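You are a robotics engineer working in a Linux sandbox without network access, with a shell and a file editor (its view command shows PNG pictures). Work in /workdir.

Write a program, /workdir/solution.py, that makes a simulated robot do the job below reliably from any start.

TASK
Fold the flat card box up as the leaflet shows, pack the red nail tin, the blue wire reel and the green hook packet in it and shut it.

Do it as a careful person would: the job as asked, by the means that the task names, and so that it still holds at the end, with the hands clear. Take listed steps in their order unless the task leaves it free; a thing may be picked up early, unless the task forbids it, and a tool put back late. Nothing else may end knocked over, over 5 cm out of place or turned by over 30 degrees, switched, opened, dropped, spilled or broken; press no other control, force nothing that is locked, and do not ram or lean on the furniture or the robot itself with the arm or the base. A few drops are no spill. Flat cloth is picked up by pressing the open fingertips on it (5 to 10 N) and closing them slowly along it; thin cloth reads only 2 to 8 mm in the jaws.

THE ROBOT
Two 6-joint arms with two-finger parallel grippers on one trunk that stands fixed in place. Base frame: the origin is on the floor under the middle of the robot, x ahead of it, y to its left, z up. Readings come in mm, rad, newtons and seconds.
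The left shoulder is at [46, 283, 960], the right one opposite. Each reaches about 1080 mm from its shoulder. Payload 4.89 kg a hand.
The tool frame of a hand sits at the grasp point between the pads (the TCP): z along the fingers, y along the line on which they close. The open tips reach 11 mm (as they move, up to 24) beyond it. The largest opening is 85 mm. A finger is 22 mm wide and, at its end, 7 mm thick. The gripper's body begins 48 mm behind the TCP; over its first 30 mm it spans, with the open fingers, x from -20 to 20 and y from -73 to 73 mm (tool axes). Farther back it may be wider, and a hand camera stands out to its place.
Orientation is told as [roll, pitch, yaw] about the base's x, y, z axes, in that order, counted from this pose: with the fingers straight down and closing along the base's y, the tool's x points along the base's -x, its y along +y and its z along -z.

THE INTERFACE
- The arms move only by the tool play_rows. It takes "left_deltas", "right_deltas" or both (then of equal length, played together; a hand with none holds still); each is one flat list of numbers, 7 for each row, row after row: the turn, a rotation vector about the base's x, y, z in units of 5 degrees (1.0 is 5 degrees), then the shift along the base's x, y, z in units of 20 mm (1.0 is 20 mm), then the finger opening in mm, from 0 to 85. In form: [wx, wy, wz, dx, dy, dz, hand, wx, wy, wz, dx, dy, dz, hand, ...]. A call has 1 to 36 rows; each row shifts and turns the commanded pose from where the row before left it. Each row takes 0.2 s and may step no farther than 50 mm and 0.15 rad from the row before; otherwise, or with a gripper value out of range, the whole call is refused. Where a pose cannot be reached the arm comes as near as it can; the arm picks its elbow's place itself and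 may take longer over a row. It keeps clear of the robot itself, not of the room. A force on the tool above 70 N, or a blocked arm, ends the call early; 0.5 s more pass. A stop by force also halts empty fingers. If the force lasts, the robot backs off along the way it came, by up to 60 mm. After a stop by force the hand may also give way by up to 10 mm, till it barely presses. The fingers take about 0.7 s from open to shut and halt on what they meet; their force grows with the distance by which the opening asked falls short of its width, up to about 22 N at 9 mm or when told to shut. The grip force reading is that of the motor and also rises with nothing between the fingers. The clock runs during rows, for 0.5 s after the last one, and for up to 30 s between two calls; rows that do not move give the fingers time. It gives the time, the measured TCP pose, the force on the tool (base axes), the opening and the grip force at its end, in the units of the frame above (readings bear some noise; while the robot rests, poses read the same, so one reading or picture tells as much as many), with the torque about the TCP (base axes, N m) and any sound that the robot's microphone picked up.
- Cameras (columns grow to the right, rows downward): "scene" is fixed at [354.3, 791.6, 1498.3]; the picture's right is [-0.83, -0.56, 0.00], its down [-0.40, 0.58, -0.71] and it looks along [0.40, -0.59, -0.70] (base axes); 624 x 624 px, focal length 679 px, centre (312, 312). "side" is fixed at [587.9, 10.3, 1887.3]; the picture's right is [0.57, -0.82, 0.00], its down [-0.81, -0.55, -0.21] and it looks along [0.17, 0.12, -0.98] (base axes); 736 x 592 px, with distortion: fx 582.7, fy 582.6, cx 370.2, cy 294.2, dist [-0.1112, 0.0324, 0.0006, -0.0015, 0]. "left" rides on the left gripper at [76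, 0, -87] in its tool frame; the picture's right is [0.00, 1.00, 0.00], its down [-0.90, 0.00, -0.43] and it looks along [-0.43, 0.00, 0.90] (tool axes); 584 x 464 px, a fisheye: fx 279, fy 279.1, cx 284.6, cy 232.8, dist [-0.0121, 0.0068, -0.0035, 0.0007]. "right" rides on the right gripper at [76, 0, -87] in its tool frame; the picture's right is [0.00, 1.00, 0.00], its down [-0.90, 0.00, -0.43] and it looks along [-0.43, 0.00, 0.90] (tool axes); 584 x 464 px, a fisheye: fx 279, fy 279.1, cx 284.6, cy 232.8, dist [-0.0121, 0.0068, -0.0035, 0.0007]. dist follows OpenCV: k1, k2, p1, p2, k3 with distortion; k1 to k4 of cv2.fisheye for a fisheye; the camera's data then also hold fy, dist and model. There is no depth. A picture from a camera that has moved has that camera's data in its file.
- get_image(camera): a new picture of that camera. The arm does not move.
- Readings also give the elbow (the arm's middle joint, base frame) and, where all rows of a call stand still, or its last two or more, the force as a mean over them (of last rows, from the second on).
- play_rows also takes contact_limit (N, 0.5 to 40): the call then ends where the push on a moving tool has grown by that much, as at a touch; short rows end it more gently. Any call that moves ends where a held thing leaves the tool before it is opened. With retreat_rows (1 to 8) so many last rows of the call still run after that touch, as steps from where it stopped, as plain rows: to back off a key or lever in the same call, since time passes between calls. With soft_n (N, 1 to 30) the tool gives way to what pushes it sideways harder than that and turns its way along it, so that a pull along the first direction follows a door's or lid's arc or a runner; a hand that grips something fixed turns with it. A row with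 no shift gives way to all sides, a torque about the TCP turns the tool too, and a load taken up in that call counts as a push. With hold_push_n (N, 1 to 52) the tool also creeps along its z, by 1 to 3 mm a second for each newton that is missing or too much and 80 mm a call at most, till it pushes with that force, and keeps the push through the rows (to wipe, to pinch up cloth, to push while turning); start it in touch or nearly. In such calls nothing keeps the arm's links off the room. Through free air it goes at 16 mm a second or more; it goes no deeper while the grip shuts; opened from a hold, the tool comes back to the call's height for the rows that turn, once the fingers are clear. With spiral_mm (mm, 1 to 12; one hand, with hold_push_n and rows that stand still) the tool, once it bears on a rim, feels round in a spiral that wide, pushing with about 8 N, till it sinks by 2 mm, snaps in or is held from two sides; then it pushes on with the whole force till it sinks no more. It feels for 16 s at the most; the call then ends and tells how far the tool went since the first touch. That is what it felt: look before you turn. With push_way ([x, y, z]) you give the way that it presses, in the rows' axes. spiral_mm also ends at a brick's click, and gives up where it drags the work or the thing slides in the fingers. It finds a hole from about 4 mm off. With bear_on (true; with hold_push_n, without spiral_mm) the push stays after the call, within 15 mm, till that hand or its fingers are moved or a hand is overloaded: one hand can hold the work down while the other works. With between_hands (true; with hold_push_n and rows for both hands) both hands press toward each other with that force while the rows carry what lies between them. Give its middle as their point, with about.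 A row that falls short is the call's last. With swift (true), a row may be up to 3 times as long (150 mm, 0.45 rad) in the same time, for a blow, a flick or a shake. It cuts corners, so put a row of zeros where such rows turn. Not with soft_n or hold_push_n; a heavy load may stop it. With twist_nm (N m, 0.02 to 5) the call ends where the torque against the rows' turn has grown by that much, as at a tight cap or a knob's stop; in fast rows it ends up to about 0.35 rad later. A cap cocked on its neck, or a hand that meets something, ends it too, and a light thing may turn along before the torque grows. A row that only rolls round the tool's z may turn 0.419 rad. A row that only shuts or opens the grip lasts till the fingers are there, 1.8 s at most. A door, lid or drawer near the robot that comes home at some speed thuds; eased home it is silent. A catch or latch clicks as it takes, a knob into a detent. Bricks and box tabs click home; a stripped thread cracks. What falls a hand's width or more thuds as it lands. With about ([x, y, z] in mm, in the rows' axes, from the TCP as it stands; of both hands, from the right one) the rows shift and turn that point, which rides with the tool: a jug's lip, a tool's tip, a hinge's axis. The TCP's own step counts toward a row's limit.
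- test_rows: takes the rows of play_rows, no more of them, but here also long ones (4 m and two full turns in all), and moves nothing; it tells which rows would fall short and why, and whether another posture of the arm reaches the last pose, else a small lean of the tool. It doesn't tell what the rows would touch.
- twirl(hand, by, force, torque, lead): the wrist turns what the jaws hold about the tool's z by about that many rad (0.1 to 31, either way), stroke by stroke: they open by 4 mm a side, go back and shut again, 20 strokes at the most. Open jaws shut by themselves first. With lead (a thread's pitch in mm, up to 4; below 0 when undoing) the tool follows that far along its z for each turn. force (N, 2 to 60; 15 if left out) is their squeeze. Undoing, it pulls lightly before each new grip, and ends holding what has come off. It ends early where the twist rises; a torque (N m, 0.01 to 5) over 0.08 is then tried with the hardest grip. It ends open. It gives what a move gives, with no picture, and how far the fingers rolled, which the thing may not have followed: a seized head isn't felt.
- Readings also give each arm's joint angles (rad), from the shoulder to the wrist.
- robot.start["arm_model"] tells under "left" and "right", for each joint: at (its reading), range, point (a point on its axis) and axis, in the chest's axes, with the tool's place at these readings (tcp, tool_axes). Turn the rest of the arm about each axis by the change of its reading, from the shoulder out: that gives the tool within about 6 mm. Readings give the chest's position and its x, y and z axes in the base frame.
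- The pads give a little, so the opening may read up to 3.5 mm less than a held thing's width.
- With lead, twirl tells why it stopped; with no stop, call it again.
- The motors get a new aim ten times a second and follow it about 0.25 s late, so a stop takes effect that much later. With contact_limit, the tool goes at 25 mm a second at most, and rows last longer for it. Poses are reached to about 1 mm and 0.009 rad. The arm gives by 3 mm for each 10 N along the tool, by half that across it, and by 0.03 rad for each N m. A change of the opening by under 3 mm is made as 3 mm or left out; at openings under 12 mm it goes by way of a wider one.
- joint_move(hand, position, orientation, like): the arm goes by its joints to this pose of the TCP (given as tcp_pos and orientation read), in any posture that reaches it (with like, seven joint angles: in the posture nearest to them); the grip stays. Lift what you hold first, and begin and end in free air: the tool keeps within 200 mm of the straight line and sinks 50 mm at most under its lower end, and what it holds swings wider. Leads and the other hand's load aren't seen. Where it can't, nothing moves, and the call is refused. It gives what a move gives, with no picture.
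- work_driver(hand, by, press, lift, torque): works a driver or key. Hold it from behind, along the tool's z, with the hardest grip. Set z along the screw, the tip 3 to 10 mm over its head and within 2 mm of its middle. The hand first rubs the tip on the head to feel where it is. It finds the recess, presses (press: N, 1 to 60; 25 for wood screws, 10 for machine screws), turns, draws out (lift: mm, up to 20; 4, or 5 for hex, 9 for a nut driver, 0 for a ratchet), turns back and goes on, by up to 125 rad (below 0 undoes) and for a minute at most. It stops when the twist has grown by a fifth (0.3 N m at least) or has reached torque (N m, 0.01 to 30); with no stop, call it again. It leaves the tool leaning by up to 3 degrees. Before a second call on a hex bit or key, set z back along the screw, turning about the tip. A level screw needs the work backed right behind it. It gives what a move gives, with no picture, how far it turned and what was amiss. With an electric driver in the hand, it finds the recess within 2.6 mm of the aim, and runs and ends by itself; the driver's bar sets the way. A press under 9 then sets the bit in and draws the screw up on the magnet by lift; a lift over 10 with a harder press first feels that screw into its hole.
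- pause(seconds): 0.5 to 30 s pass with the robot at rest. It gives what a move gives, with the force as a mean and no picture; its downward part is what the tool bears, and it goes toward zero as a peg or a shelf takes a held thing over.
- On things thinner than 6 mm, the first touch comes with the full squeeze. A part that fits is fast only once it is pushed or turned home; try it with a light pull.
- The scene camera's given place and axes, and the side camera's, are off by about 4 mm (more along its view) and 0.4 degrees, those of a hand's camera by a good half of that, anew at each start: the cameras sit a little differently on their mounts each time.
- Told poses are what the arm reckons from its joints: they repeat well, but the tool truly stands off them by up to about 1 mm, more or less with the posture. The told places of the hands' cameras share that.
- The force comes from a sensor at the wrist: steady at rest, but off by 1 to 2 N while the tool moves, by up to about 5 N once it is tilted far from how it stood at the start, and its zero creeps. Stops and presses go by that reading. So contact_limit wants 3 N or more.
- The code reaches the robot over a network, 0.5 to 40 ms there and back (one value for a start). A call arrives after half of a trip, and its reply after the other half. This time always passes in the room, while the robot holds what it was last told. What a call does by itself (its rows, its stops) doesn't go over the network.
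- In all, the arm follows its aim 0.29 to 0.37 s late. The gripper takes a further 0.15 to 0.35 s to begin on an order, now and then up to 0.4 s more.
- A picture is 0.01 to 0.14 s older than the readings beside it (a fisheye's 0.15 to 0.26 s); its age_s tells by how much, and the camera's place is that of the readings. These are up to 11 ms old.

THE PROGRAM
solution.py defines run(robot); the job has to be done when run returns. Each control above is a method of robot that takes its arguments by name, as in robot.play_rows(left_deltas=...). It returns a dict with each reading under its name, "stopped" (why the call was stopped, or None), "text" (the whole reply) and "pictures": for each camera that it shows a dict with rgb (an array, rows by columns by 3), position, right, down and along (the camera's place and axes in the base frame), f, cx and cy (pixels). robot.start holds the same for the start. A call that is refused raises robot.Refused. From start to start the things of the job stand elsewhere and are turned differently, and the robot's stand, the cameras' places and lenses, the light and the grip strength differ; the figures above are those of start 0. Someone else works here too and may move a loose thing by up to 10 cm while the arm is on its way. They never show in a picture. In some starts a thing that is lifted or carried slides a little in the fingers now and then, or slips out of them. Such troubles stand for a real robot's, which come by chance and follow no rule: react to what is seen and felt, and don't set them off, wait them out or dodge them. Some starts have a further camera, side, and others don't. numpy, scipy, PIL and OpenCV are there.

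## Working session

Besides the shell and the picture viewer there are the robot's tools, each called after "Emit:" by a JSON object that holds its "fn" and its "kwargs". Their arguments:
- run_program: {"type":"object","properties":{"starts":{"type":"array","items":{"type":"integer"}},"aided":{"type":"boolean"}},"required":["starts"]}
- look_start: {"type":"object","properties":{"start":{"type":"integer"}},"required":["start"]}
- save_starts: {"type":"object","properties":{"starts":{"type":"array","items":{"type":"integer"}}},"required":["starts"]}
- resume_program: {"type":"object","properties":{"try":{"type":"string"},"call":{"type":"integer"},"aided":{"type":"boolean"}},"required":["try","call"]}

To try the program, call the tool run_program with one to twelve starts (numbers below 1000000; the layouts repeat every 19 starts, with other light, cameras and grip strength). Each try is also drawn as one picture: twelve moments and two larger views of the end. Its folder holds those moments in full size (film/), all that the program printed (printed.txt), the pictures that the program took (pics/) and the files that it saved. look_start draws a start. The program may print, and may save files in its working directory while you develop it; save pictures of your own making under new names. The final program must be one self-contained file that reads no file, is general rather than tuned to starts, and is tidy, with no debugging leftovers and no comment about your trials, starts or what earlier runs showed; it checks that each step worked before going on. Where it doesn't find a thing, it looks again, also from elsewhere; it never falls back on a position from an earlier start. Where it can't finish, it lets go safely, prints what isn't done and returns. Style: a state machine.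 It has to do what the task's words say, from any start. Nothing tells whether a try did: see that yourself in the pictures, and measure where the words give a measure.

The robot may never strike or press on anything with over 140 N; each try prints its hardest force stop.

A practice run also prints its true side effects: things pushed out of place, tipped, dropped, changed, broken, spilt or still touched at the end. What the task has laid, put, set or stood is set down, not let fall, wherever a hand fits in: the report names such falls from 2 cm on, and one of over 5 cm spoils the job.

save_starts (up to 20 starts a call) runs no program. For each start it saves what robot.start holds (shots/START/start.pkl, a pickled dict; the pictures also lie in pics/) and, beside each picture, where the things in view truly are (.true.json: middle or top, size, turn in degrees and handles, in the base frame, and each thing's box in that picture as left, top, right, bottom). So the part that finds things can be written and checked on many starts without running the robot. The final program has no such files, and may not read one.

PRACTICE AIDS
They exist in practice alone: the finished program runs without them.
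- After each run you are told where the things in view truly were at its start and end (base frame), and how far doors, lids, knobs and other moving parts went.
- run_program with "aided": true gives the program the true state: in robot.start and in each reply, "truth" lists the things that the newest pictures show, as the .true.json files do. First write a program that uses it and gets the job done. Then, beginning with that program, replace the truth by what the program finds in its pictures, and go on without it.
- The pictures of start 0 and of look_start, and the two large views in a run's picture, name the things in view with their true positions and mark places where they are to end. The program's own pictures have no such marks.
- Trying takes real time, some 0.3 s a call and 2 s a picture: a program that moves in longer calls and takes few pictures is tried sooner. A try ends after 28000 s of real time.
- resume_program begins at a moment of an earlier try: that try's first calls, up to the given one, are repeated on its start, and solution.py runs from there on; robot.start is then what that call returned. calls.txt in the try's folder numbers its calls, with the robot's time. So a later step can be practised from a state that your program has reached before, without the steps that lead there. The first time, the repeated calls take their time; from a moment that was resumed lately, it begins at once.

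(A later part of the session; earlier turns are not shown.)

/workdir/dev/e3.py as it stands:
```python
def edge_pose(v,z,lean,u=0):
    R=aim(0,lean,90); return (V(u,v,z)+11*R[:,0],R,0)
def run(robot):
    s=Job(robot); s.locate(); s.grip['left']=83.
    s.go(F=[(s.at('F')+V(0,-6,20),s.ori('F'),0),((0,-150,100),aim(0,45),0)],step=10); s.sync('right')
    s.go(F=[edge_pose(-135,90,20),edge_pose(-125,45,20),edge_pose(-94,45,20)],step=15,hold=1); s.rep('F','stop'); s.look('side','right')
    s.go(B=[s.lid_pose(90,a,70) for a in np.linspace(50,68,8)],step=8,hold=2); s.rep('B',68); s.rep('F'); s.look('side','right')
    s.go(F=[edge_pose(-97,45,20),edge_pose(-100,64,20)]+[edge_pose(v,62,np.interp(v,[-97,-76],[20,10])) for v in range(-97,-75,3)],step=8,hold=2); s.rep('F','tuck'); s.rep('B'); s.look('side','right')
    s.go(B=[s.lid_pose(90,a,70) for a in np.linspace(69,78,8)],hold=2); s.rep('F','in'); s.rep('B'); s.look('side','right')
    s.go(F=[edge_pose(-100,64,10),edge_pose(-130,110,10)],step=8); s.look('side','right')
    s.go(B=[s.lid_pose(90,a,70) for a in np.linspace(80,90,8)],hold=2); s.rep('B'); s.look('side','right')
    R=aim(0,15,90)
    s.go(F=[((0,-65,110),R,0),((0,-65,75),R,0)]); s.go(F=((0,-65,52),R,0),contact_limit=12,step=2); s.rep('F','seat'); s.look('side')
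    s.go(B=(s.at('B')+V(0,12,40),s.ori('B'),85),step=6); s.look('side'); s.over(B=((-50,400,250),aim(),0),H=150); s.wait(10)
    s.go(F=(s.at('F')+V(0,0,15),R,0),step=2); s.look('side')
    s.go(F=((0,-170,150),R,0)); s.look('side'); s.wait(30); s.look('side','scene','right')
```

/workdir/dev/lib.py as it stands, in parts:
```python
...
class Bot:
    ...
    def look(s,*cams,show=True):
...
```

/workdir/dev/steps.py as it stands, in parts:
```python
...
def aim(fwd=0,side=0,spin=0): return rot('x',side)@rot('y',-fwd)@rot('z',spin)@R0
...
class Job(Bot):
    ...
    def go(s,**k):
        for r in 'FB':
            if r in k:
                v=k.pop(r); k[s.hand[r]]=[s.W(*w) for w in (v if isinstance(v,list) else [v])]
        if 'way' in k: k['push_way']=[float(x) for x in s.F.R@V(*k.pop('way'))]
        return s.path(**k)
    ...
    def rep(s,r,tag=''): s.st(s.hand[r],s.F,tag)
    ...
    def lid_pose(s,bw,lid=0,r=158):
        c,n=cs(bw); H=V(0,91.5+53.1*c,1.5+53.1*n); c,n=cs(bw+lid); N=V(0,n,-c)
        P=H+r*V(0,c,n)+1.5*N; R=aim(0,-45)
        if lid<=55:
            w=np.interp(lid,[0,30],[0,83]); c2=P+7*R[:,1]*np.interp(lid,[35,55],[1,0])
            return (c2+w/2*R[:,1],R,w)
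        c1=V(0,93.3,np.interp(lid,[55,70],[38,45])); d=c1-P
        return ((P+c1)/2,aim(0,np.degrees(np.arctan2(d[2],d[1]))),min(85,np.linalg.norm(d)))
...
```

Emit:
{"fn": "resume_program", "kwargs": {"try": "027_start5", "call": 184, "aided": true}}

```text
start 5: the program ran to its end; ended at 502 s after 35 calls; force stops 0; side effects: none; picture: runs/028_start5/film.png
truly, at the start (base frame, mm): flat card box middle [793.0, -33.0, 741.0], turned -2.0 degrees; red nail tin middle [762.0, -495.0, 751.0], turned -174.0 degrees; flat card box inside top [793.0, -31.0, 743.0], turned -2.0 degrees; blue wire reel middle [742.0, -347.0, 751.0], turned -79.0 degrees; green hook packet middle [732.0, 471.0, 751.0], turned -25.0 degrees; flat card box left front ear middle [660.0, -145.0, 741.0], turned to -0.0 degrees (shut 90.0, open 0.0); flat card box inner wall middle [786.0, -210.0, 741.0], turned to -0.0 degrees (shut 90.0, open 0.0); flat card box left lid wing middle [685.0, 207.0, 741.0], turned to 0.0 degrees (shut 90.0, open 0.0); flat card box left back ear middle [670.0, 90.0, 741.0], turned to 0.0 degrees (shut 90.0, open 0.0); flat card box wall top middle [787.0, -181.0, 741.0], turned to -0.0 degrees (shut 90.0, open 0.0); flat card box front wall middle [788.0, -151.0, 741.0], turned to -0.0 degrees (shut 90.0, open 0.0); flat card box lid middle [802.0, 198.0, 741.0], turned to 0.0 degrees (shut 90.0, open 0.0); flat card box left side middle [665.0, -28.0, 741.0], turned to -0.0 degrees (shut 90.0, open 0.0); flat card box back wall middle [798.0, 85.0, 741.0], turned to -0.0 degrees (shut 90.0, open 0.0); flat card box lid flap middle [807.0, 307.0, 741.0], turned to 0.0 degrees (shut 90.0, open 0.0); flat card box right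 front ear middle [916.0, -155.0, 741.0], turned to -0.0 degrees (shut 90.0, open 0.0)
truly, at the end (base frame, mm): flat card box middle [737.0, 20.0, 741.0], turned -2.0 degrees; red nail tin middle [762.0, -495.0, 751.0], turned -174.0 degrees; flat card box inside top [738.0, 22.0, 743.0], turned -2.0 degrees; blue wire reel middle [742.0, -347.0, 751.0], turned -79.0 degrees; green hook packet middle [732.0, 471.0, 751.0], turned -25.0 degrees; flat card box lid flap middle [735.0, -58.0, 816.0], turned to 89.7 degrees (shut 90.0, open 0.0); flat card box wall top middle [735.0, -68.0, 794.0], turned to 94.6 degrees (shut 90.0, open 0.0); flat card box front wall middle [734.0, -72.0, 768.0], turned to 89.5 degrees (shut 90.0, open 0.0); flat card box inner wall middle [735.0, -65.0, 768.0], turned to 84.6 degrees (shut 90.0, open 0.0); flat card box left front ear middle [662.0, -66.0, 768.0], turned to 89.6 degrees (shut 90.0, open 0.0); flat card box lid middle [738.0, 31.0, 816.0], turned to 79.4 degrees (shut 90.0, open 0.0); flat card box right lid wing middle [832.0, 19.0, 797.0], turned to 97.6 degrees (shut 90.0, open 0.0); flat card box left lid wing middle [641.0, 26.0, 796.0], turned to 91.0 degrees (shut 90.0, open 0.0); flat card box left side middle [636.0, 23.0, 768.0], turned to 89.8 degrees (shut 90.0, open 0.0); flat card box right side middle [839.0, 17.0, 768.0], turned to 90.0 degrees (shut 90.0, open 0.0); flat card box back wall middle [741.0, 113.0, 768.0], turned to 86.4 degrees (shut 90.0, open 0.0)
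truly, parts that move: flat card box left front ear turns from 90 (shut) to 0 (open) degrees: -0 at the start, -0 to 90.1 on the way, 89.6 at the end; flat card box inner wall turns from 90 (shut) to 0 (open) degrees: -0 at the start, -0 to 101.5 on the way, 84.6 at the end; flat card box left lid wing turns from 90 (shut) to 0 (open) degrees: 0 at the start, 0 to 152.6 on the way, 91 at the end; flat card box left back ear turns from 90 (shut) to 0 (open) degrees: 0 at the start, 0 to 90.9 on the way, 89.4 at the end; flat card box wall top turns from 90 (shut) to 0 (open) degrees: -0 at the start, -0 to 95.1 on the way, 94.6 at the end; flat card box front wall turns from 90 (shut) to 0 (open) degrees: -0 at the start, -0 to 90.4 on the way, 89.5 at the end; flat card box lid turns from 90 (shut) to 0 (open) degrees: 0 at the start, -0.6 to 79.6 on the way, 79.4 at the end; flat card box left side turns from 90 (shut) to 0 (open) degrees: -0 at the start, -0 to 89.8 on the way, 89.8 at the end
```

```bash
cd /workdir && ./L 60; ./M right 7 4
```

```text
/workdir/runs/028_start5
[1]    T ([736.0, 20.0, 741.0], -1.0, 0) BW=90.5 FW=89.9 IW=92.6 LBE=90.8 LFE=90.1 LLW=91.2 LID=49.7 LF=63.2 RBE=91.1 RLW=98.0 WT=86.6
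[3] stop right tip [   0.6 -104.6   41.7] F [-0.2 -3.7  0.9] w 0.0 t 434.3
[5]    T ([736.0, 19.0, 741.0], -2.0, 0) BW=90.5 FW=90.1 IW=92.6 LBE=90.8 LFE=90.1 LLW=91.2 LID=49.6 LF=63.2 RBE=91.1 RLW=98.0 WT=86.6
[6] 68 left tip [-0.1 60.2 63. ] F [ 1.5 -0.8 -0.5] w 75.6 t 437.0
[6]  right tip [   0.6 -104.4   41.9] F [-0.3 -2.8  0.8] w 0.0 t 437.0
[8]    T ([737.0, 19.0, 741.0], -2.0, 0) BW=90.5 FW=89.5 IW=92.6 LBE=90.8 LFE=89.6 LLW=91.2 LID=66.4 LF=63.2 RBE=91.1 RLW=98.0 WT=86.6
[9] tuck right tip [  1.  -87.2  60.3] F [ 0.7 -3.5  0.2] w 0.0 t 440.5
[9]  left tip [ 0.3 60.  66.2] F [-0.3 -0.3  5.5] w 76.4 t 440.5
[11]    T ([737.0, 19.0, 741.0], -2.0, 0) BW=90.5 FW=89.5 IW=92.6 LBE=90.8 LFE=89.6 LLW=91.2 LID=63.3 LF=98.0 RBE=91.0 RLW=98.0 WT=86.6
[12] in right tip [  1.1 -87.1  60.5] F [ 0.6 -2.9 -0.7] w 0.0 t 443.3
[12]  left tip [ 0.3 57.8 60.1] F [1.3 0.5 3. ] w 76.4 t 443.3
[14]    T ([737.0, 19.0, 741.0], -2.0, 0) BW=90.5 FW=89.5 IW=92.6 LBE=90.8 LFE=89.6 LLW=91.2 LID=74.0 LF=108.6 RBE=91.0 RLW=98.0 WT=86.6
[17]    T ([737.0, 19.0, 741.0], -2.0, 0) BW=90.5 FW=89.5 IW=92.6 LBE=90.8 LLW=91.2 LS=89.0 LID=74.7 LF=94.7 RBE=91.0 RLW=98.0 WT=86.6
[18]  left tip [ 1.4 57.7 59.8] F [-2.5  2.4 18.3] w 75.2 t 448.9
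[20]    T ([737.0, 18.0, 741.0], -2.0, 0) BW=87.9 FW=89.4 IW=92.6 LBE=89.9 LLW=91.2 LS=89.0 LID=77.5 LF=91.5 RBE=90.0 RLW=98.0 WT=86.6
[22] seat right tip [  1.1 -66.5  99.6] F [-1.8 -3.7  4.6] w 0.0 t 451.9
[23]    T ([738.0, 19.0, 741.0], -2.0, 0) BW=86.3 FW=89.5 IW=84.9 LBE=89.4 LFE=89.6 LLW=91.1 LID=79.4 LF=89.7 RBE=89.4 RLW=97.7 WT=95.0
[25]    T ([738.0, 20.0, 741.0], -2.0, 0) BW=86.4 FW=89.5 IW=84.9 LBE=89.4 LFE=89.6 LLW=91.1 LID=79.4 LF=89.7 RBE=89.4 RLW=97.6 WT=94.9
[29]    T ([737.0, 20.0, 741.0], -2.0, 0) BW=86.4 FW=89.5 IW=84.6 LFE=89.6 LLW=91.0 LS=89.8 LID=79.4 LF=89.7 RLW=97.6 RS=90.0 WT=94.6
[31]    T ([737.0, 20.0, 741.0], -2.0, 0) BW=86.4 FW=89.5 IW=84.6 LFE=89.6 LLW=91.0 LS=89.8 LID=79.4 LF=89.7 RLW=97.6 RS=90.0 WT=94.6
[35]    T ([737.0, 20.0, 741.0], -2.0, 0) BW=86.4 FW=89.5 IW=84.6 LFE=89.6 LLW=91.0 LS=89.8 LID=79.4 LF=89.7 RLW=97.6 RS=90.0 WT=94.6
['230_right.png', '233_right.png', '236_right.png', '239_right.png', '242_right.png', '245_right.png', '262_right.png']
```

View /tmp/a.png

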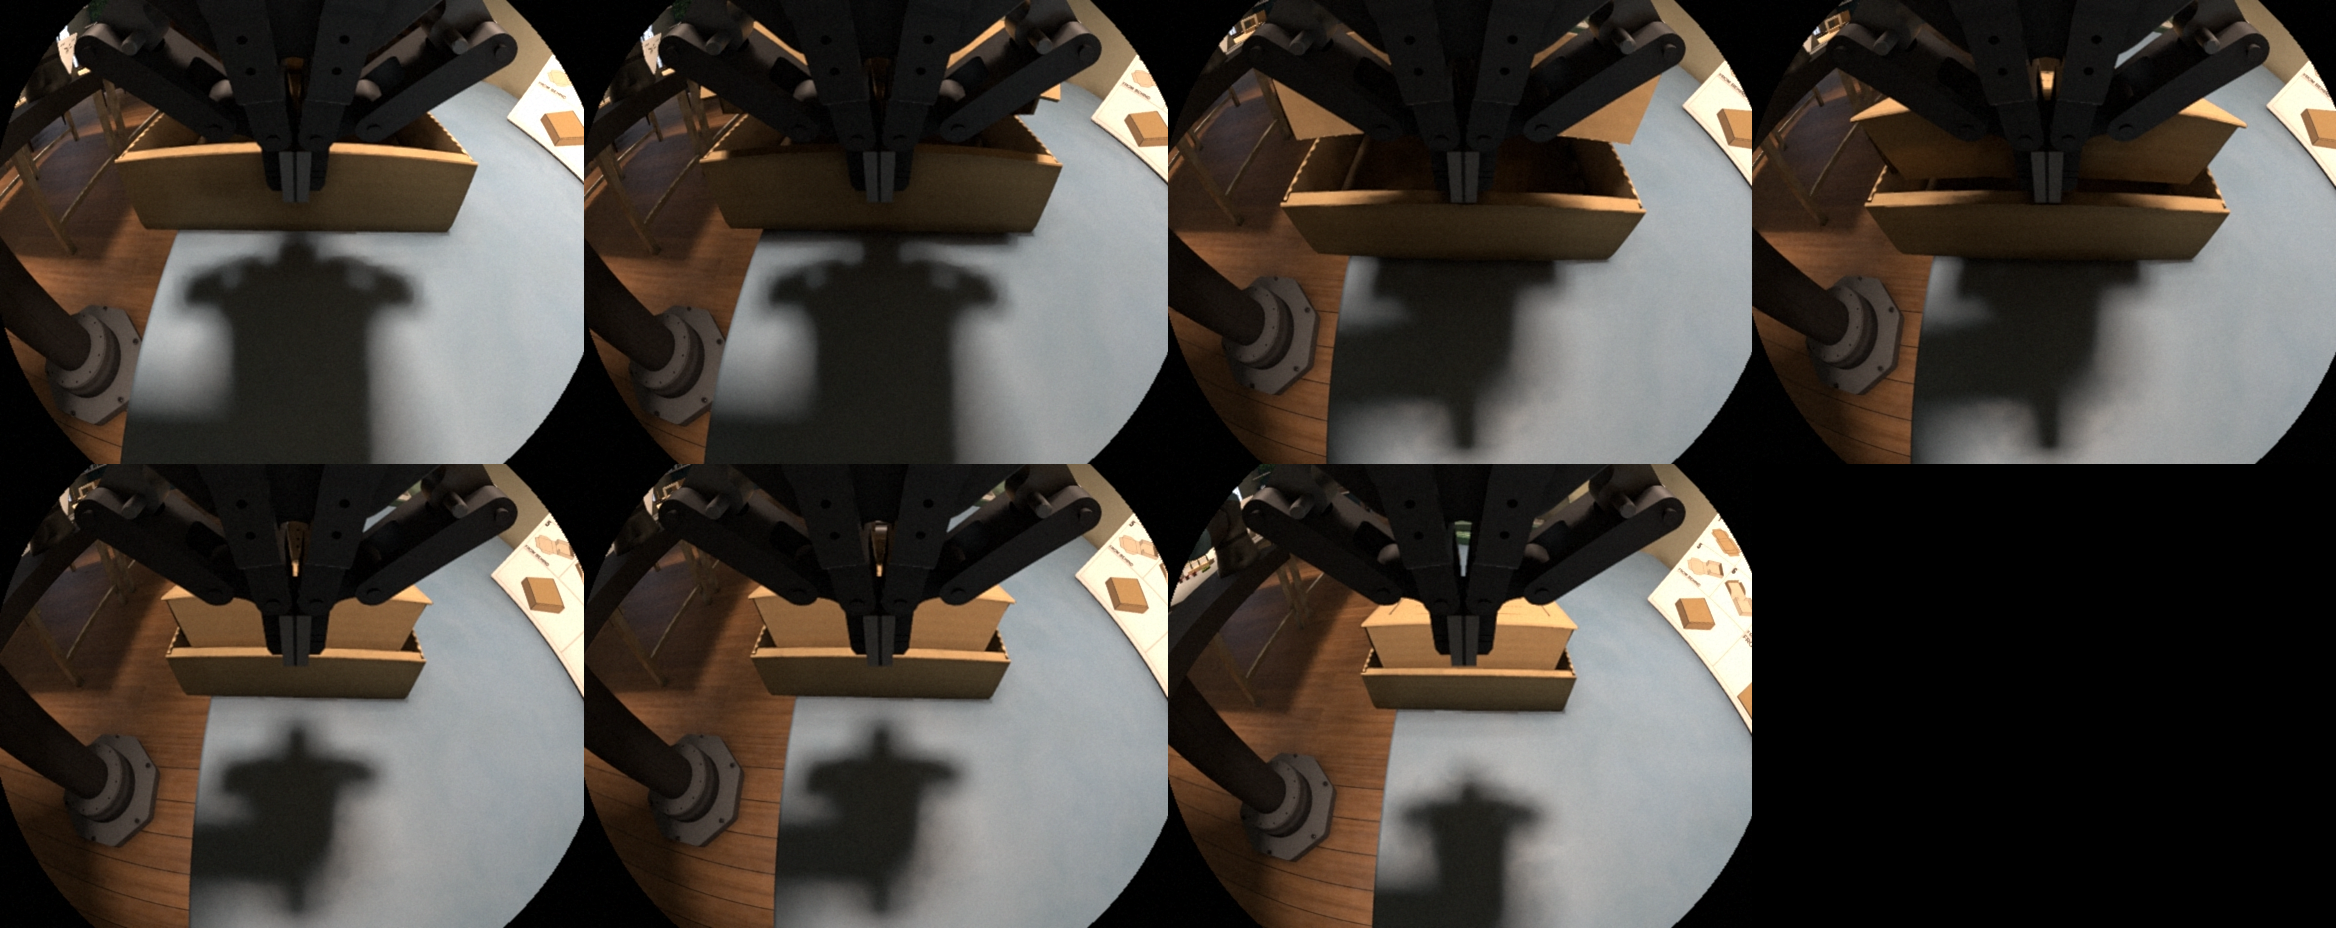

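```bash
cd /workdir && python3 - <<'EOF'
s=open('dev/e3.py').read()
s=s.replace("""    s.go(B=[s.lid_pose(90,a,70) for a in np.linspace(69,78,8)],hold=2); s.rep('F','in'); s.rep('B'); s.look('side','right')
""","""    s.go(B=[s.lid_pose(90,a,70) for a in np.linspace(69,78,8)],hold=2); s.rep('F','in'); s.rep('B'); s.look('side')
    s.go(B=[s.lid_pose(90,a,70) for a in np.linspace(79,88,8)],F=[edge_pose(v,62,10) for v in np.linspace(-76,-80,8)],hold=2); s.rep('F','in'); s.rep('B'); s.look('side','right')
""").replace("np.linspace(80,90,8)","np.linspace(88,94,6)").replace("contact_limit=12","contact_limit=15")
open('dev/e3.py','w').write(s)
EOF
./B
```

```text
(no output)
```

Emit:
{"fn": "resume_program", "kwargs": {"try": "027_start5", "call": 184, "aided": true}}

```text
start 5: the program ran to its end; ended at 509 s after 38 calls; force stops 0; side effects: none; picture: runs/029_start5/film.png
truly, at the start (base frame, mm): flat card box middle [793.0, -33.0, 741.0], turned -2.0 degrees; red nail tin middle [762.0, -495.0, 751.0], turned -174.0 degrees; flat card box inside top [793.0, -31.0, 743.0], turned -2.0 degrees; blue wire reel middle [742.0, -347.0, 751.0], turned -79.0 degrees; green hook packet middle [732.0, 471.0, 751.0], turned -25.0 degrees; flat card box left front ear middle [660.0, -145.0, 741.0], turned to -0.0 degrees (shut 90.0, open 0.0); flat card box inner wall middle [786.0, -210.0, 741.0], turned to -0.0 degrees (shut 90.0, open 0.0); flat card box left lid wing middle [685.0, 207.0, 741.0], turned to 0.0 degrees (shut 90.0, open 0.0); flat card box left back ear middle [670.0, 90.0, 741.0], turned to 0.0 degrees (shut 90.0, open 0.0); flat card box wall top middle [787.0, -181.0, 741.0], turned to -0.0 degrees (shut 90.0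, open 0.0); flat card box front wall middle [788.0, -151.0, 741.0], turned to -0.0 degrees (shut 90.0, open 0.0); flat card box lid middle [802.0, 198.0, 741.0], turned to 0.0 degrees (shut 90.0, open 0.0); flat card box left side middle [665.0, -28.0, 741.0], turned to -0.0 degrees (shut 90.0, open 0.0); flat card box back wall middle [798.0, 85.0, 741.0], turned to -0.0 degrees (shut 90.0, open 0.0); flat card box lid flap middle [807.0, 307.0, 741.0], turned to 0.0 degrees (shut 90.0, open 0.0); flat card box right front ear middle [916.0, -155.0, 741.0], turned to -0.0 degrees (shut 90.0, open 0.0)
truly, at the end (base frame, mm): red nail tin middle [762.0, -495.0, 751.0], turned -174.0 degrees; blue wire reel middle [742.0, -347.0, 751.0], turned -79.0 degrees; green hook packet middle [732.0, 471.0, 751.0], turned -25.0 degrees; flat card box wall top middle [735.0, -73.0, 795.0], turned to 86.5 degrees (shut 90.0, open 0.0); flat card box front wall middle [735.0, -77.0, 768.0], turned to 89.5 degrees (shut 90.0, open 0.0); flat card box lid flap middle [735.0, -65.0, 766.0], turned to 85.4 degrees (shut 90.0, open 0.0); flat card box lid middle [738.0, 22.0, 791.0], turned to 94.4 degrees (shut 90.0, open 0.0); flat card box right side middle [839.0, 12.0, 768.0], turned to 90.0 degrees (shut 90.0, open 0.0); flat card box left lid wing middle [641.0, 23.0, 770.0], turned to 91.1 degrees (shut 90.0, open 0.0); flat card box left side middle [636.0, 18.0, 768.0], turned to 89.7 degrees (shut 90.0, open 0.0); flat card box back wall middle [741.0, 108.0, 768.0], turned to 87.8 degrees (shut 90.0, open 0.0); flat card box left back ear middle [668.0, 106.0, 768.0], turned to 89.7 degrees (shut 90.0, open 0.0)
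truly, parts that move: flat card box left front ear turns from 90 (shut) to 0 (open) degrees: -0 at the start, -0 to -0 on the way, -0 at the end; flat card box inner wall turns from 90 (shut) to 0 (open) degrees: -0 at the start, -0 to 92.7 on the way, 92.7 at the end; flat card box left lid wing turns from 90 (shut) to 0 (open) degrees: 0 at the start, 0 to 91.2 on the way, 91.1 at the end; flat card box left back ear turns from 90 (shut) to 0 (open) degrees: 0 at the start, 0 to 90.8 on the way, 89.7 at the end; flat card box wall top turns from 90 (shut) to 0 (open) degrees: -0 at the start, -0 to 86.6 on the way, 86.5 at the end; flat card box front wall turns from 90 (shut) to 0 (open) degrees: -0 at the start, -0 to 89.9 on the way, 89.5 at the end; flat card box lid turns from 90 (shut) to 0 (open) degrees: 0 at the start, 0 to 94.4 on the way, 94.4 at the end; flat card box left side turns from 90 (shut) to 0 (open) degrees: -0 at the start, -0 to 89.7 on the way, 89.7 at the end
```

```bash
cd /workdir && ./L 20; ./M right 3 3
```

```text
/workdir/runs/029_start5
[8]    T ([737.0, 19.0, 741.0], -2.0, 0) BW=90.5 FW=89.5 LBE=90.8 LLW=91.2 LS=89.1 LID=65.9 LF=63.2 RLW=98.0 RS=90.0 WT=86.5
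[9] tuck right tip [  0.4 -87.8  59.1] F [ 0.5 -3.1 -0. ] w 0.0 t 441.2
[9]  left tip [ 1.  60.5 66.3] F [ 0.  -0.2  5.5] w 76.8 t 441.2
[11]    T ([737.0, 18.0, 741.0], -2.0, 0) BW=90.5 FW=89.5 IW=92.7 LBE=90.8 LLW=91.2 LS=89.1 LID=62.5 LF=97.0 RS=90.0 WT=86.5
[12] in right tip [  0.5 -87.8  59.3] F [ 0.5 -2.2 -0.2] w 0.0 t 443.9
[12]  left tip [ 0.5 57.3 59.6] F [ 1.  -0.3  2.5] w 74.5 t 443.9
[13]    T ([737.0, 18.0, 741.0], -2.0, 0) BW=90.1 FW=89.5 IW=92.7 LBE=90.8 LLW=91.2 LS=89.0 LID=74.9 LF=108.8 RS=90.0 WT=86.5
[14] in right tip [  0.5 -92.5  58.8] F [ 0.  -3.7 -0.4] w 0.0 t 446.6
[14]  left tip [ 0.7 57.5 54.6] F [1.9 1.9 3.9] w 75.2 t 446.6
[16]    T None BW=87.1 FW=89.5 IW=92.7 LBE=89.4 LLW=91.2 LS=89.0 LID=86.3 LF=93.6 RS=90.0 WT=86.5
[17]    note ['stopped in row 3 (left hand): the held thing left the tool; the commanded pose is now the measured one']
[20]    T None BW=87.4 FW=89.5 LBE=89.5 LLW=91.2 LS=89.0 LID=89.1 LF=89.8 RS=90.0 WT=86.5
[21]  left tip [ 0.3 56.3 50.1] F [0.  0.4 2. ] w 73.9 t 452.4
[23]    T None BW=88.3 FW=89.5 LBE=90.4 LLW=91.2 LS=89.5 LID=93.0 LF=86.9 RS=90.0 WT=86.5
[25] seat right tip [  0.  -65.5  52.5] F [ 0.6 -1.1  1.5] w 0.0 t 457.7
[26]    T None BW=87.8 FW=89.5 LBE=89.7 LLW=91.1 LS=89.6 LID=94.4 LF=85.4 RS=90.0 WT=86.5
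[28]    T None BW=87.8 FW=89.5 LBE=89.7 LLW=91.1 LS=89.6 LID=94.4 LF=85.4 RS=90.0 WT=86.5
[32]    T None BW=87.8 FW=89.5 LBE=89.7 LLW=91.1 LS=89.7 LID=94.4 LF=85.4 RS=90.0 WT=86.5
[34]    T None BW=87.8 FW=89.5 LBE=89.7 LLW=91.1 LS=89.7 LID=94.4 LF=85.4 RS=90.0 WT=86.5
[38]    T None BW=87.8 FW=89.5 LBE=89.7 LLW=91.1 LS=89.7 LID=94.4 LF=85.4 RS=90.0 WT=86.5
['247_right.png', '250_right.png', '267_right.png']
```

View /tmp/a.png

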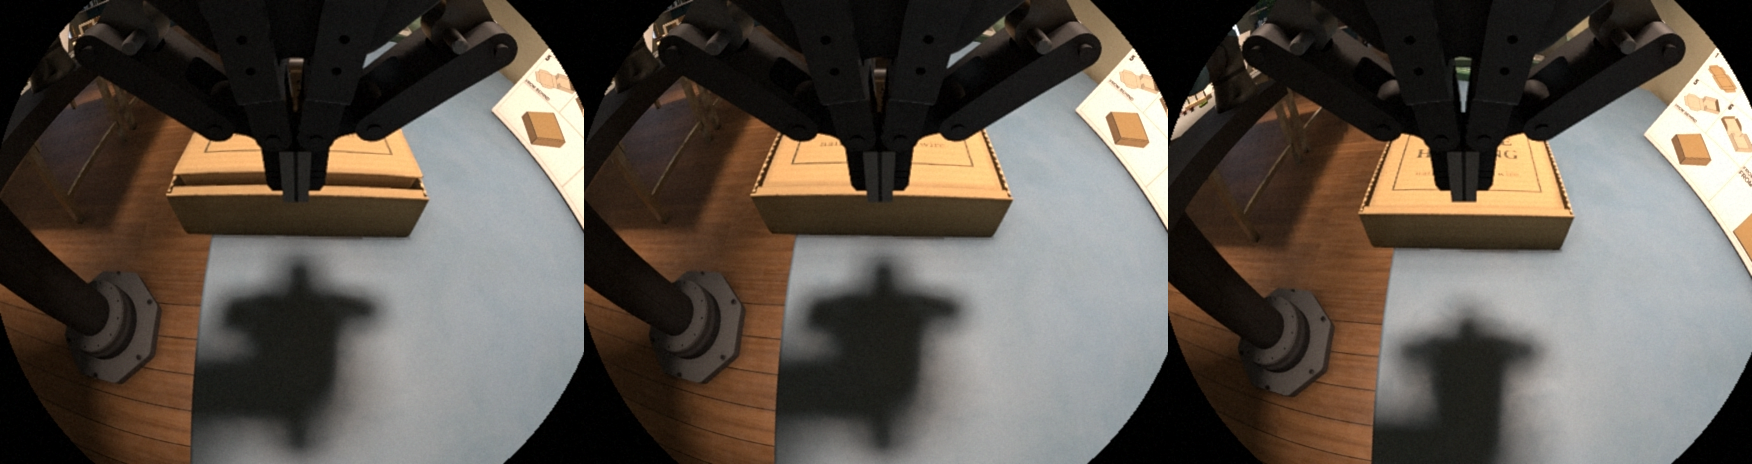

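```bash
cd /workdir && python3 - <<'EOF'
import json,glob
from PIL import Image
import numpy as np
for cam in('side','scene'):
    ims=[Image.open(f'shots/{i}/pics/000_{cam}.png').convert('RGB') for i in range(19)]
    W,H=500,420
    im=Image.new('RGB',(W*5,H*4))
    for i,a in enumerate(ims):
        a=a.copy(); a.thumbnail((W,H)); im.paste(a,(W*(i%5),H*(i//5)))
    im.save(f'/tmp/all_{cam}.png')
for i in range(19):
    T={}
    for f in glob.glob(f'shots/{i}/pics/*.true.json'):
        for t in json.load(open(f))['things']: T[t['name']]=t
    c=json.load(open(f'shots/{i}/pics/000_side.json')); d=json.load(open(f'shots/{i}/pics/000_scene.json'))
    print(i,*[f"{n.split()[0]}:{tuple(int(x) for x in T[n]['centre'][:2])},{T[n]['yaw']:.0f}" if n in T else n.split()[0]+':-' for n in('flat card box','red nail tin','blue wire reel','green hook packet')],'side',np.round(c['position']).astype(int),'scene',np.round(d['position']).astype(int), [n for n in T if 'card' not in n and n.split()[0] not in('red','blue','green')])
EOF
```

```text
0 flat:(811, 52),-5 red:(706, -254),38 blue:(879, -369),43 green:(712, 582),-136 side [ 588   10 1887] scene [ 354  792 1498] []
1 flat:(802, 123),-172 red:(663, -144),55 blue:(710, -435),-73 green:(733, 505),165 side [ 464   49 1923] scene [ 190  725 1448] []
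2 flat:(782, -17),13 red:(682, -224),-135 blue:(751, -334),-32 green:(811, 544),-37 side [-136  829 2191] scene [ 817 -531 1632] []
3 flat:(787, -77),7 red:(732, -365),31 blue:(785, -530),113 green:(865, 382),66 side [-285 1410 2267] scene [1207  665 1938] []
4 flat:(799, 25),27 red:(757, -379),-11 blue:(813, -268),80 green:(722, 457),-20 side [ 464    7 1835] scene [1194 -514 1567] []
5 flat:(793, -33),-2 red:(762, -495),-174 blue:(742, -347),-79 green:(732, 471),-25 side [ 675 -274 1929] scene [ 664  728 1658] []
6 flat:(833, -89),8 red:(749, -340),-58 blue:(848, -366),-165 green:(776, 469),116 side [ 610  234 1845] scene [ 605 -518 1665] []
7 flat:(832, -87),6 red:(709, -375),84 blue:(905, -355),117 green:(744, 398),-119 side [ 643 -188 1896] scene [1096  761 1490] []
8 flat:(810, 168),-16 red:(668, -449),-114 blue:(888, -247),-129 green:(652, 385),148 side [ 479   84 1934] scene [  68 1058 1590] []
9 flat:(774, 40),-6 red:(856, -370),110 blue:(847, -237),1 green:(840, 481),-12 side [ 530   16 1830] scene [ 635  858 1392] []
10 flat:(799, -44),18 red:(729, -366),173 blue:(819, -351),20 green:(822, 359),-58 side [  77  492 1907] scene [1102 -546 1642] []
11 flat:(797, -47),11 red:(848, -274),121 blue:(946, -378),-1 green:(811, 514),-60 side [ 482  -61 1838] scene [ 324 1091 1642] []
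12 flat:(792, -144),4 red:(805, -433),-160 blue:(933, -388),141 green:(853, 337),-179 side [ 528 -197 1788] scene [ 648  475 1674] []
13 flat:(793, 47),11 red:(684, -283),-90 blue:(968, -238),157 green:(698, 498),-120 side [ 505  176 1875] scene [ 844 -464 1719] []
14 flat:(811, 25),-11 red:(802, -264),-95 blue:(789, -406),130 green:(822, 540),33 side [ 620 -301 1851] scene [ 284  781 1430] []
15 flat:(764, -124),11 red:(753, -421),-53 blue:(880, -483),-69 green:(716, 378),141 side [ 527   66 1856] scene [ 110  896 1593] []
16 flat:(781, 172),168 red:(657, -259),-141 blue:(754, -274),160 green:(774, 571),90 side [ 557  204 1870] scene [ 234 -302 1602] []
17 flat:(806, 44),16 red:(668, -313),49 blue:(737, -415),-41 green:(729, 479),-108 side [ 506  254 1829] scene [ -88 1284 1765] []
18 flat:(798, 27),-7 red:(876, -332),-69 blue:(714, -333),-14 green:(861, 487),-129 side [ 821  -19 1846] scene [ 473 -522 1553] []
```

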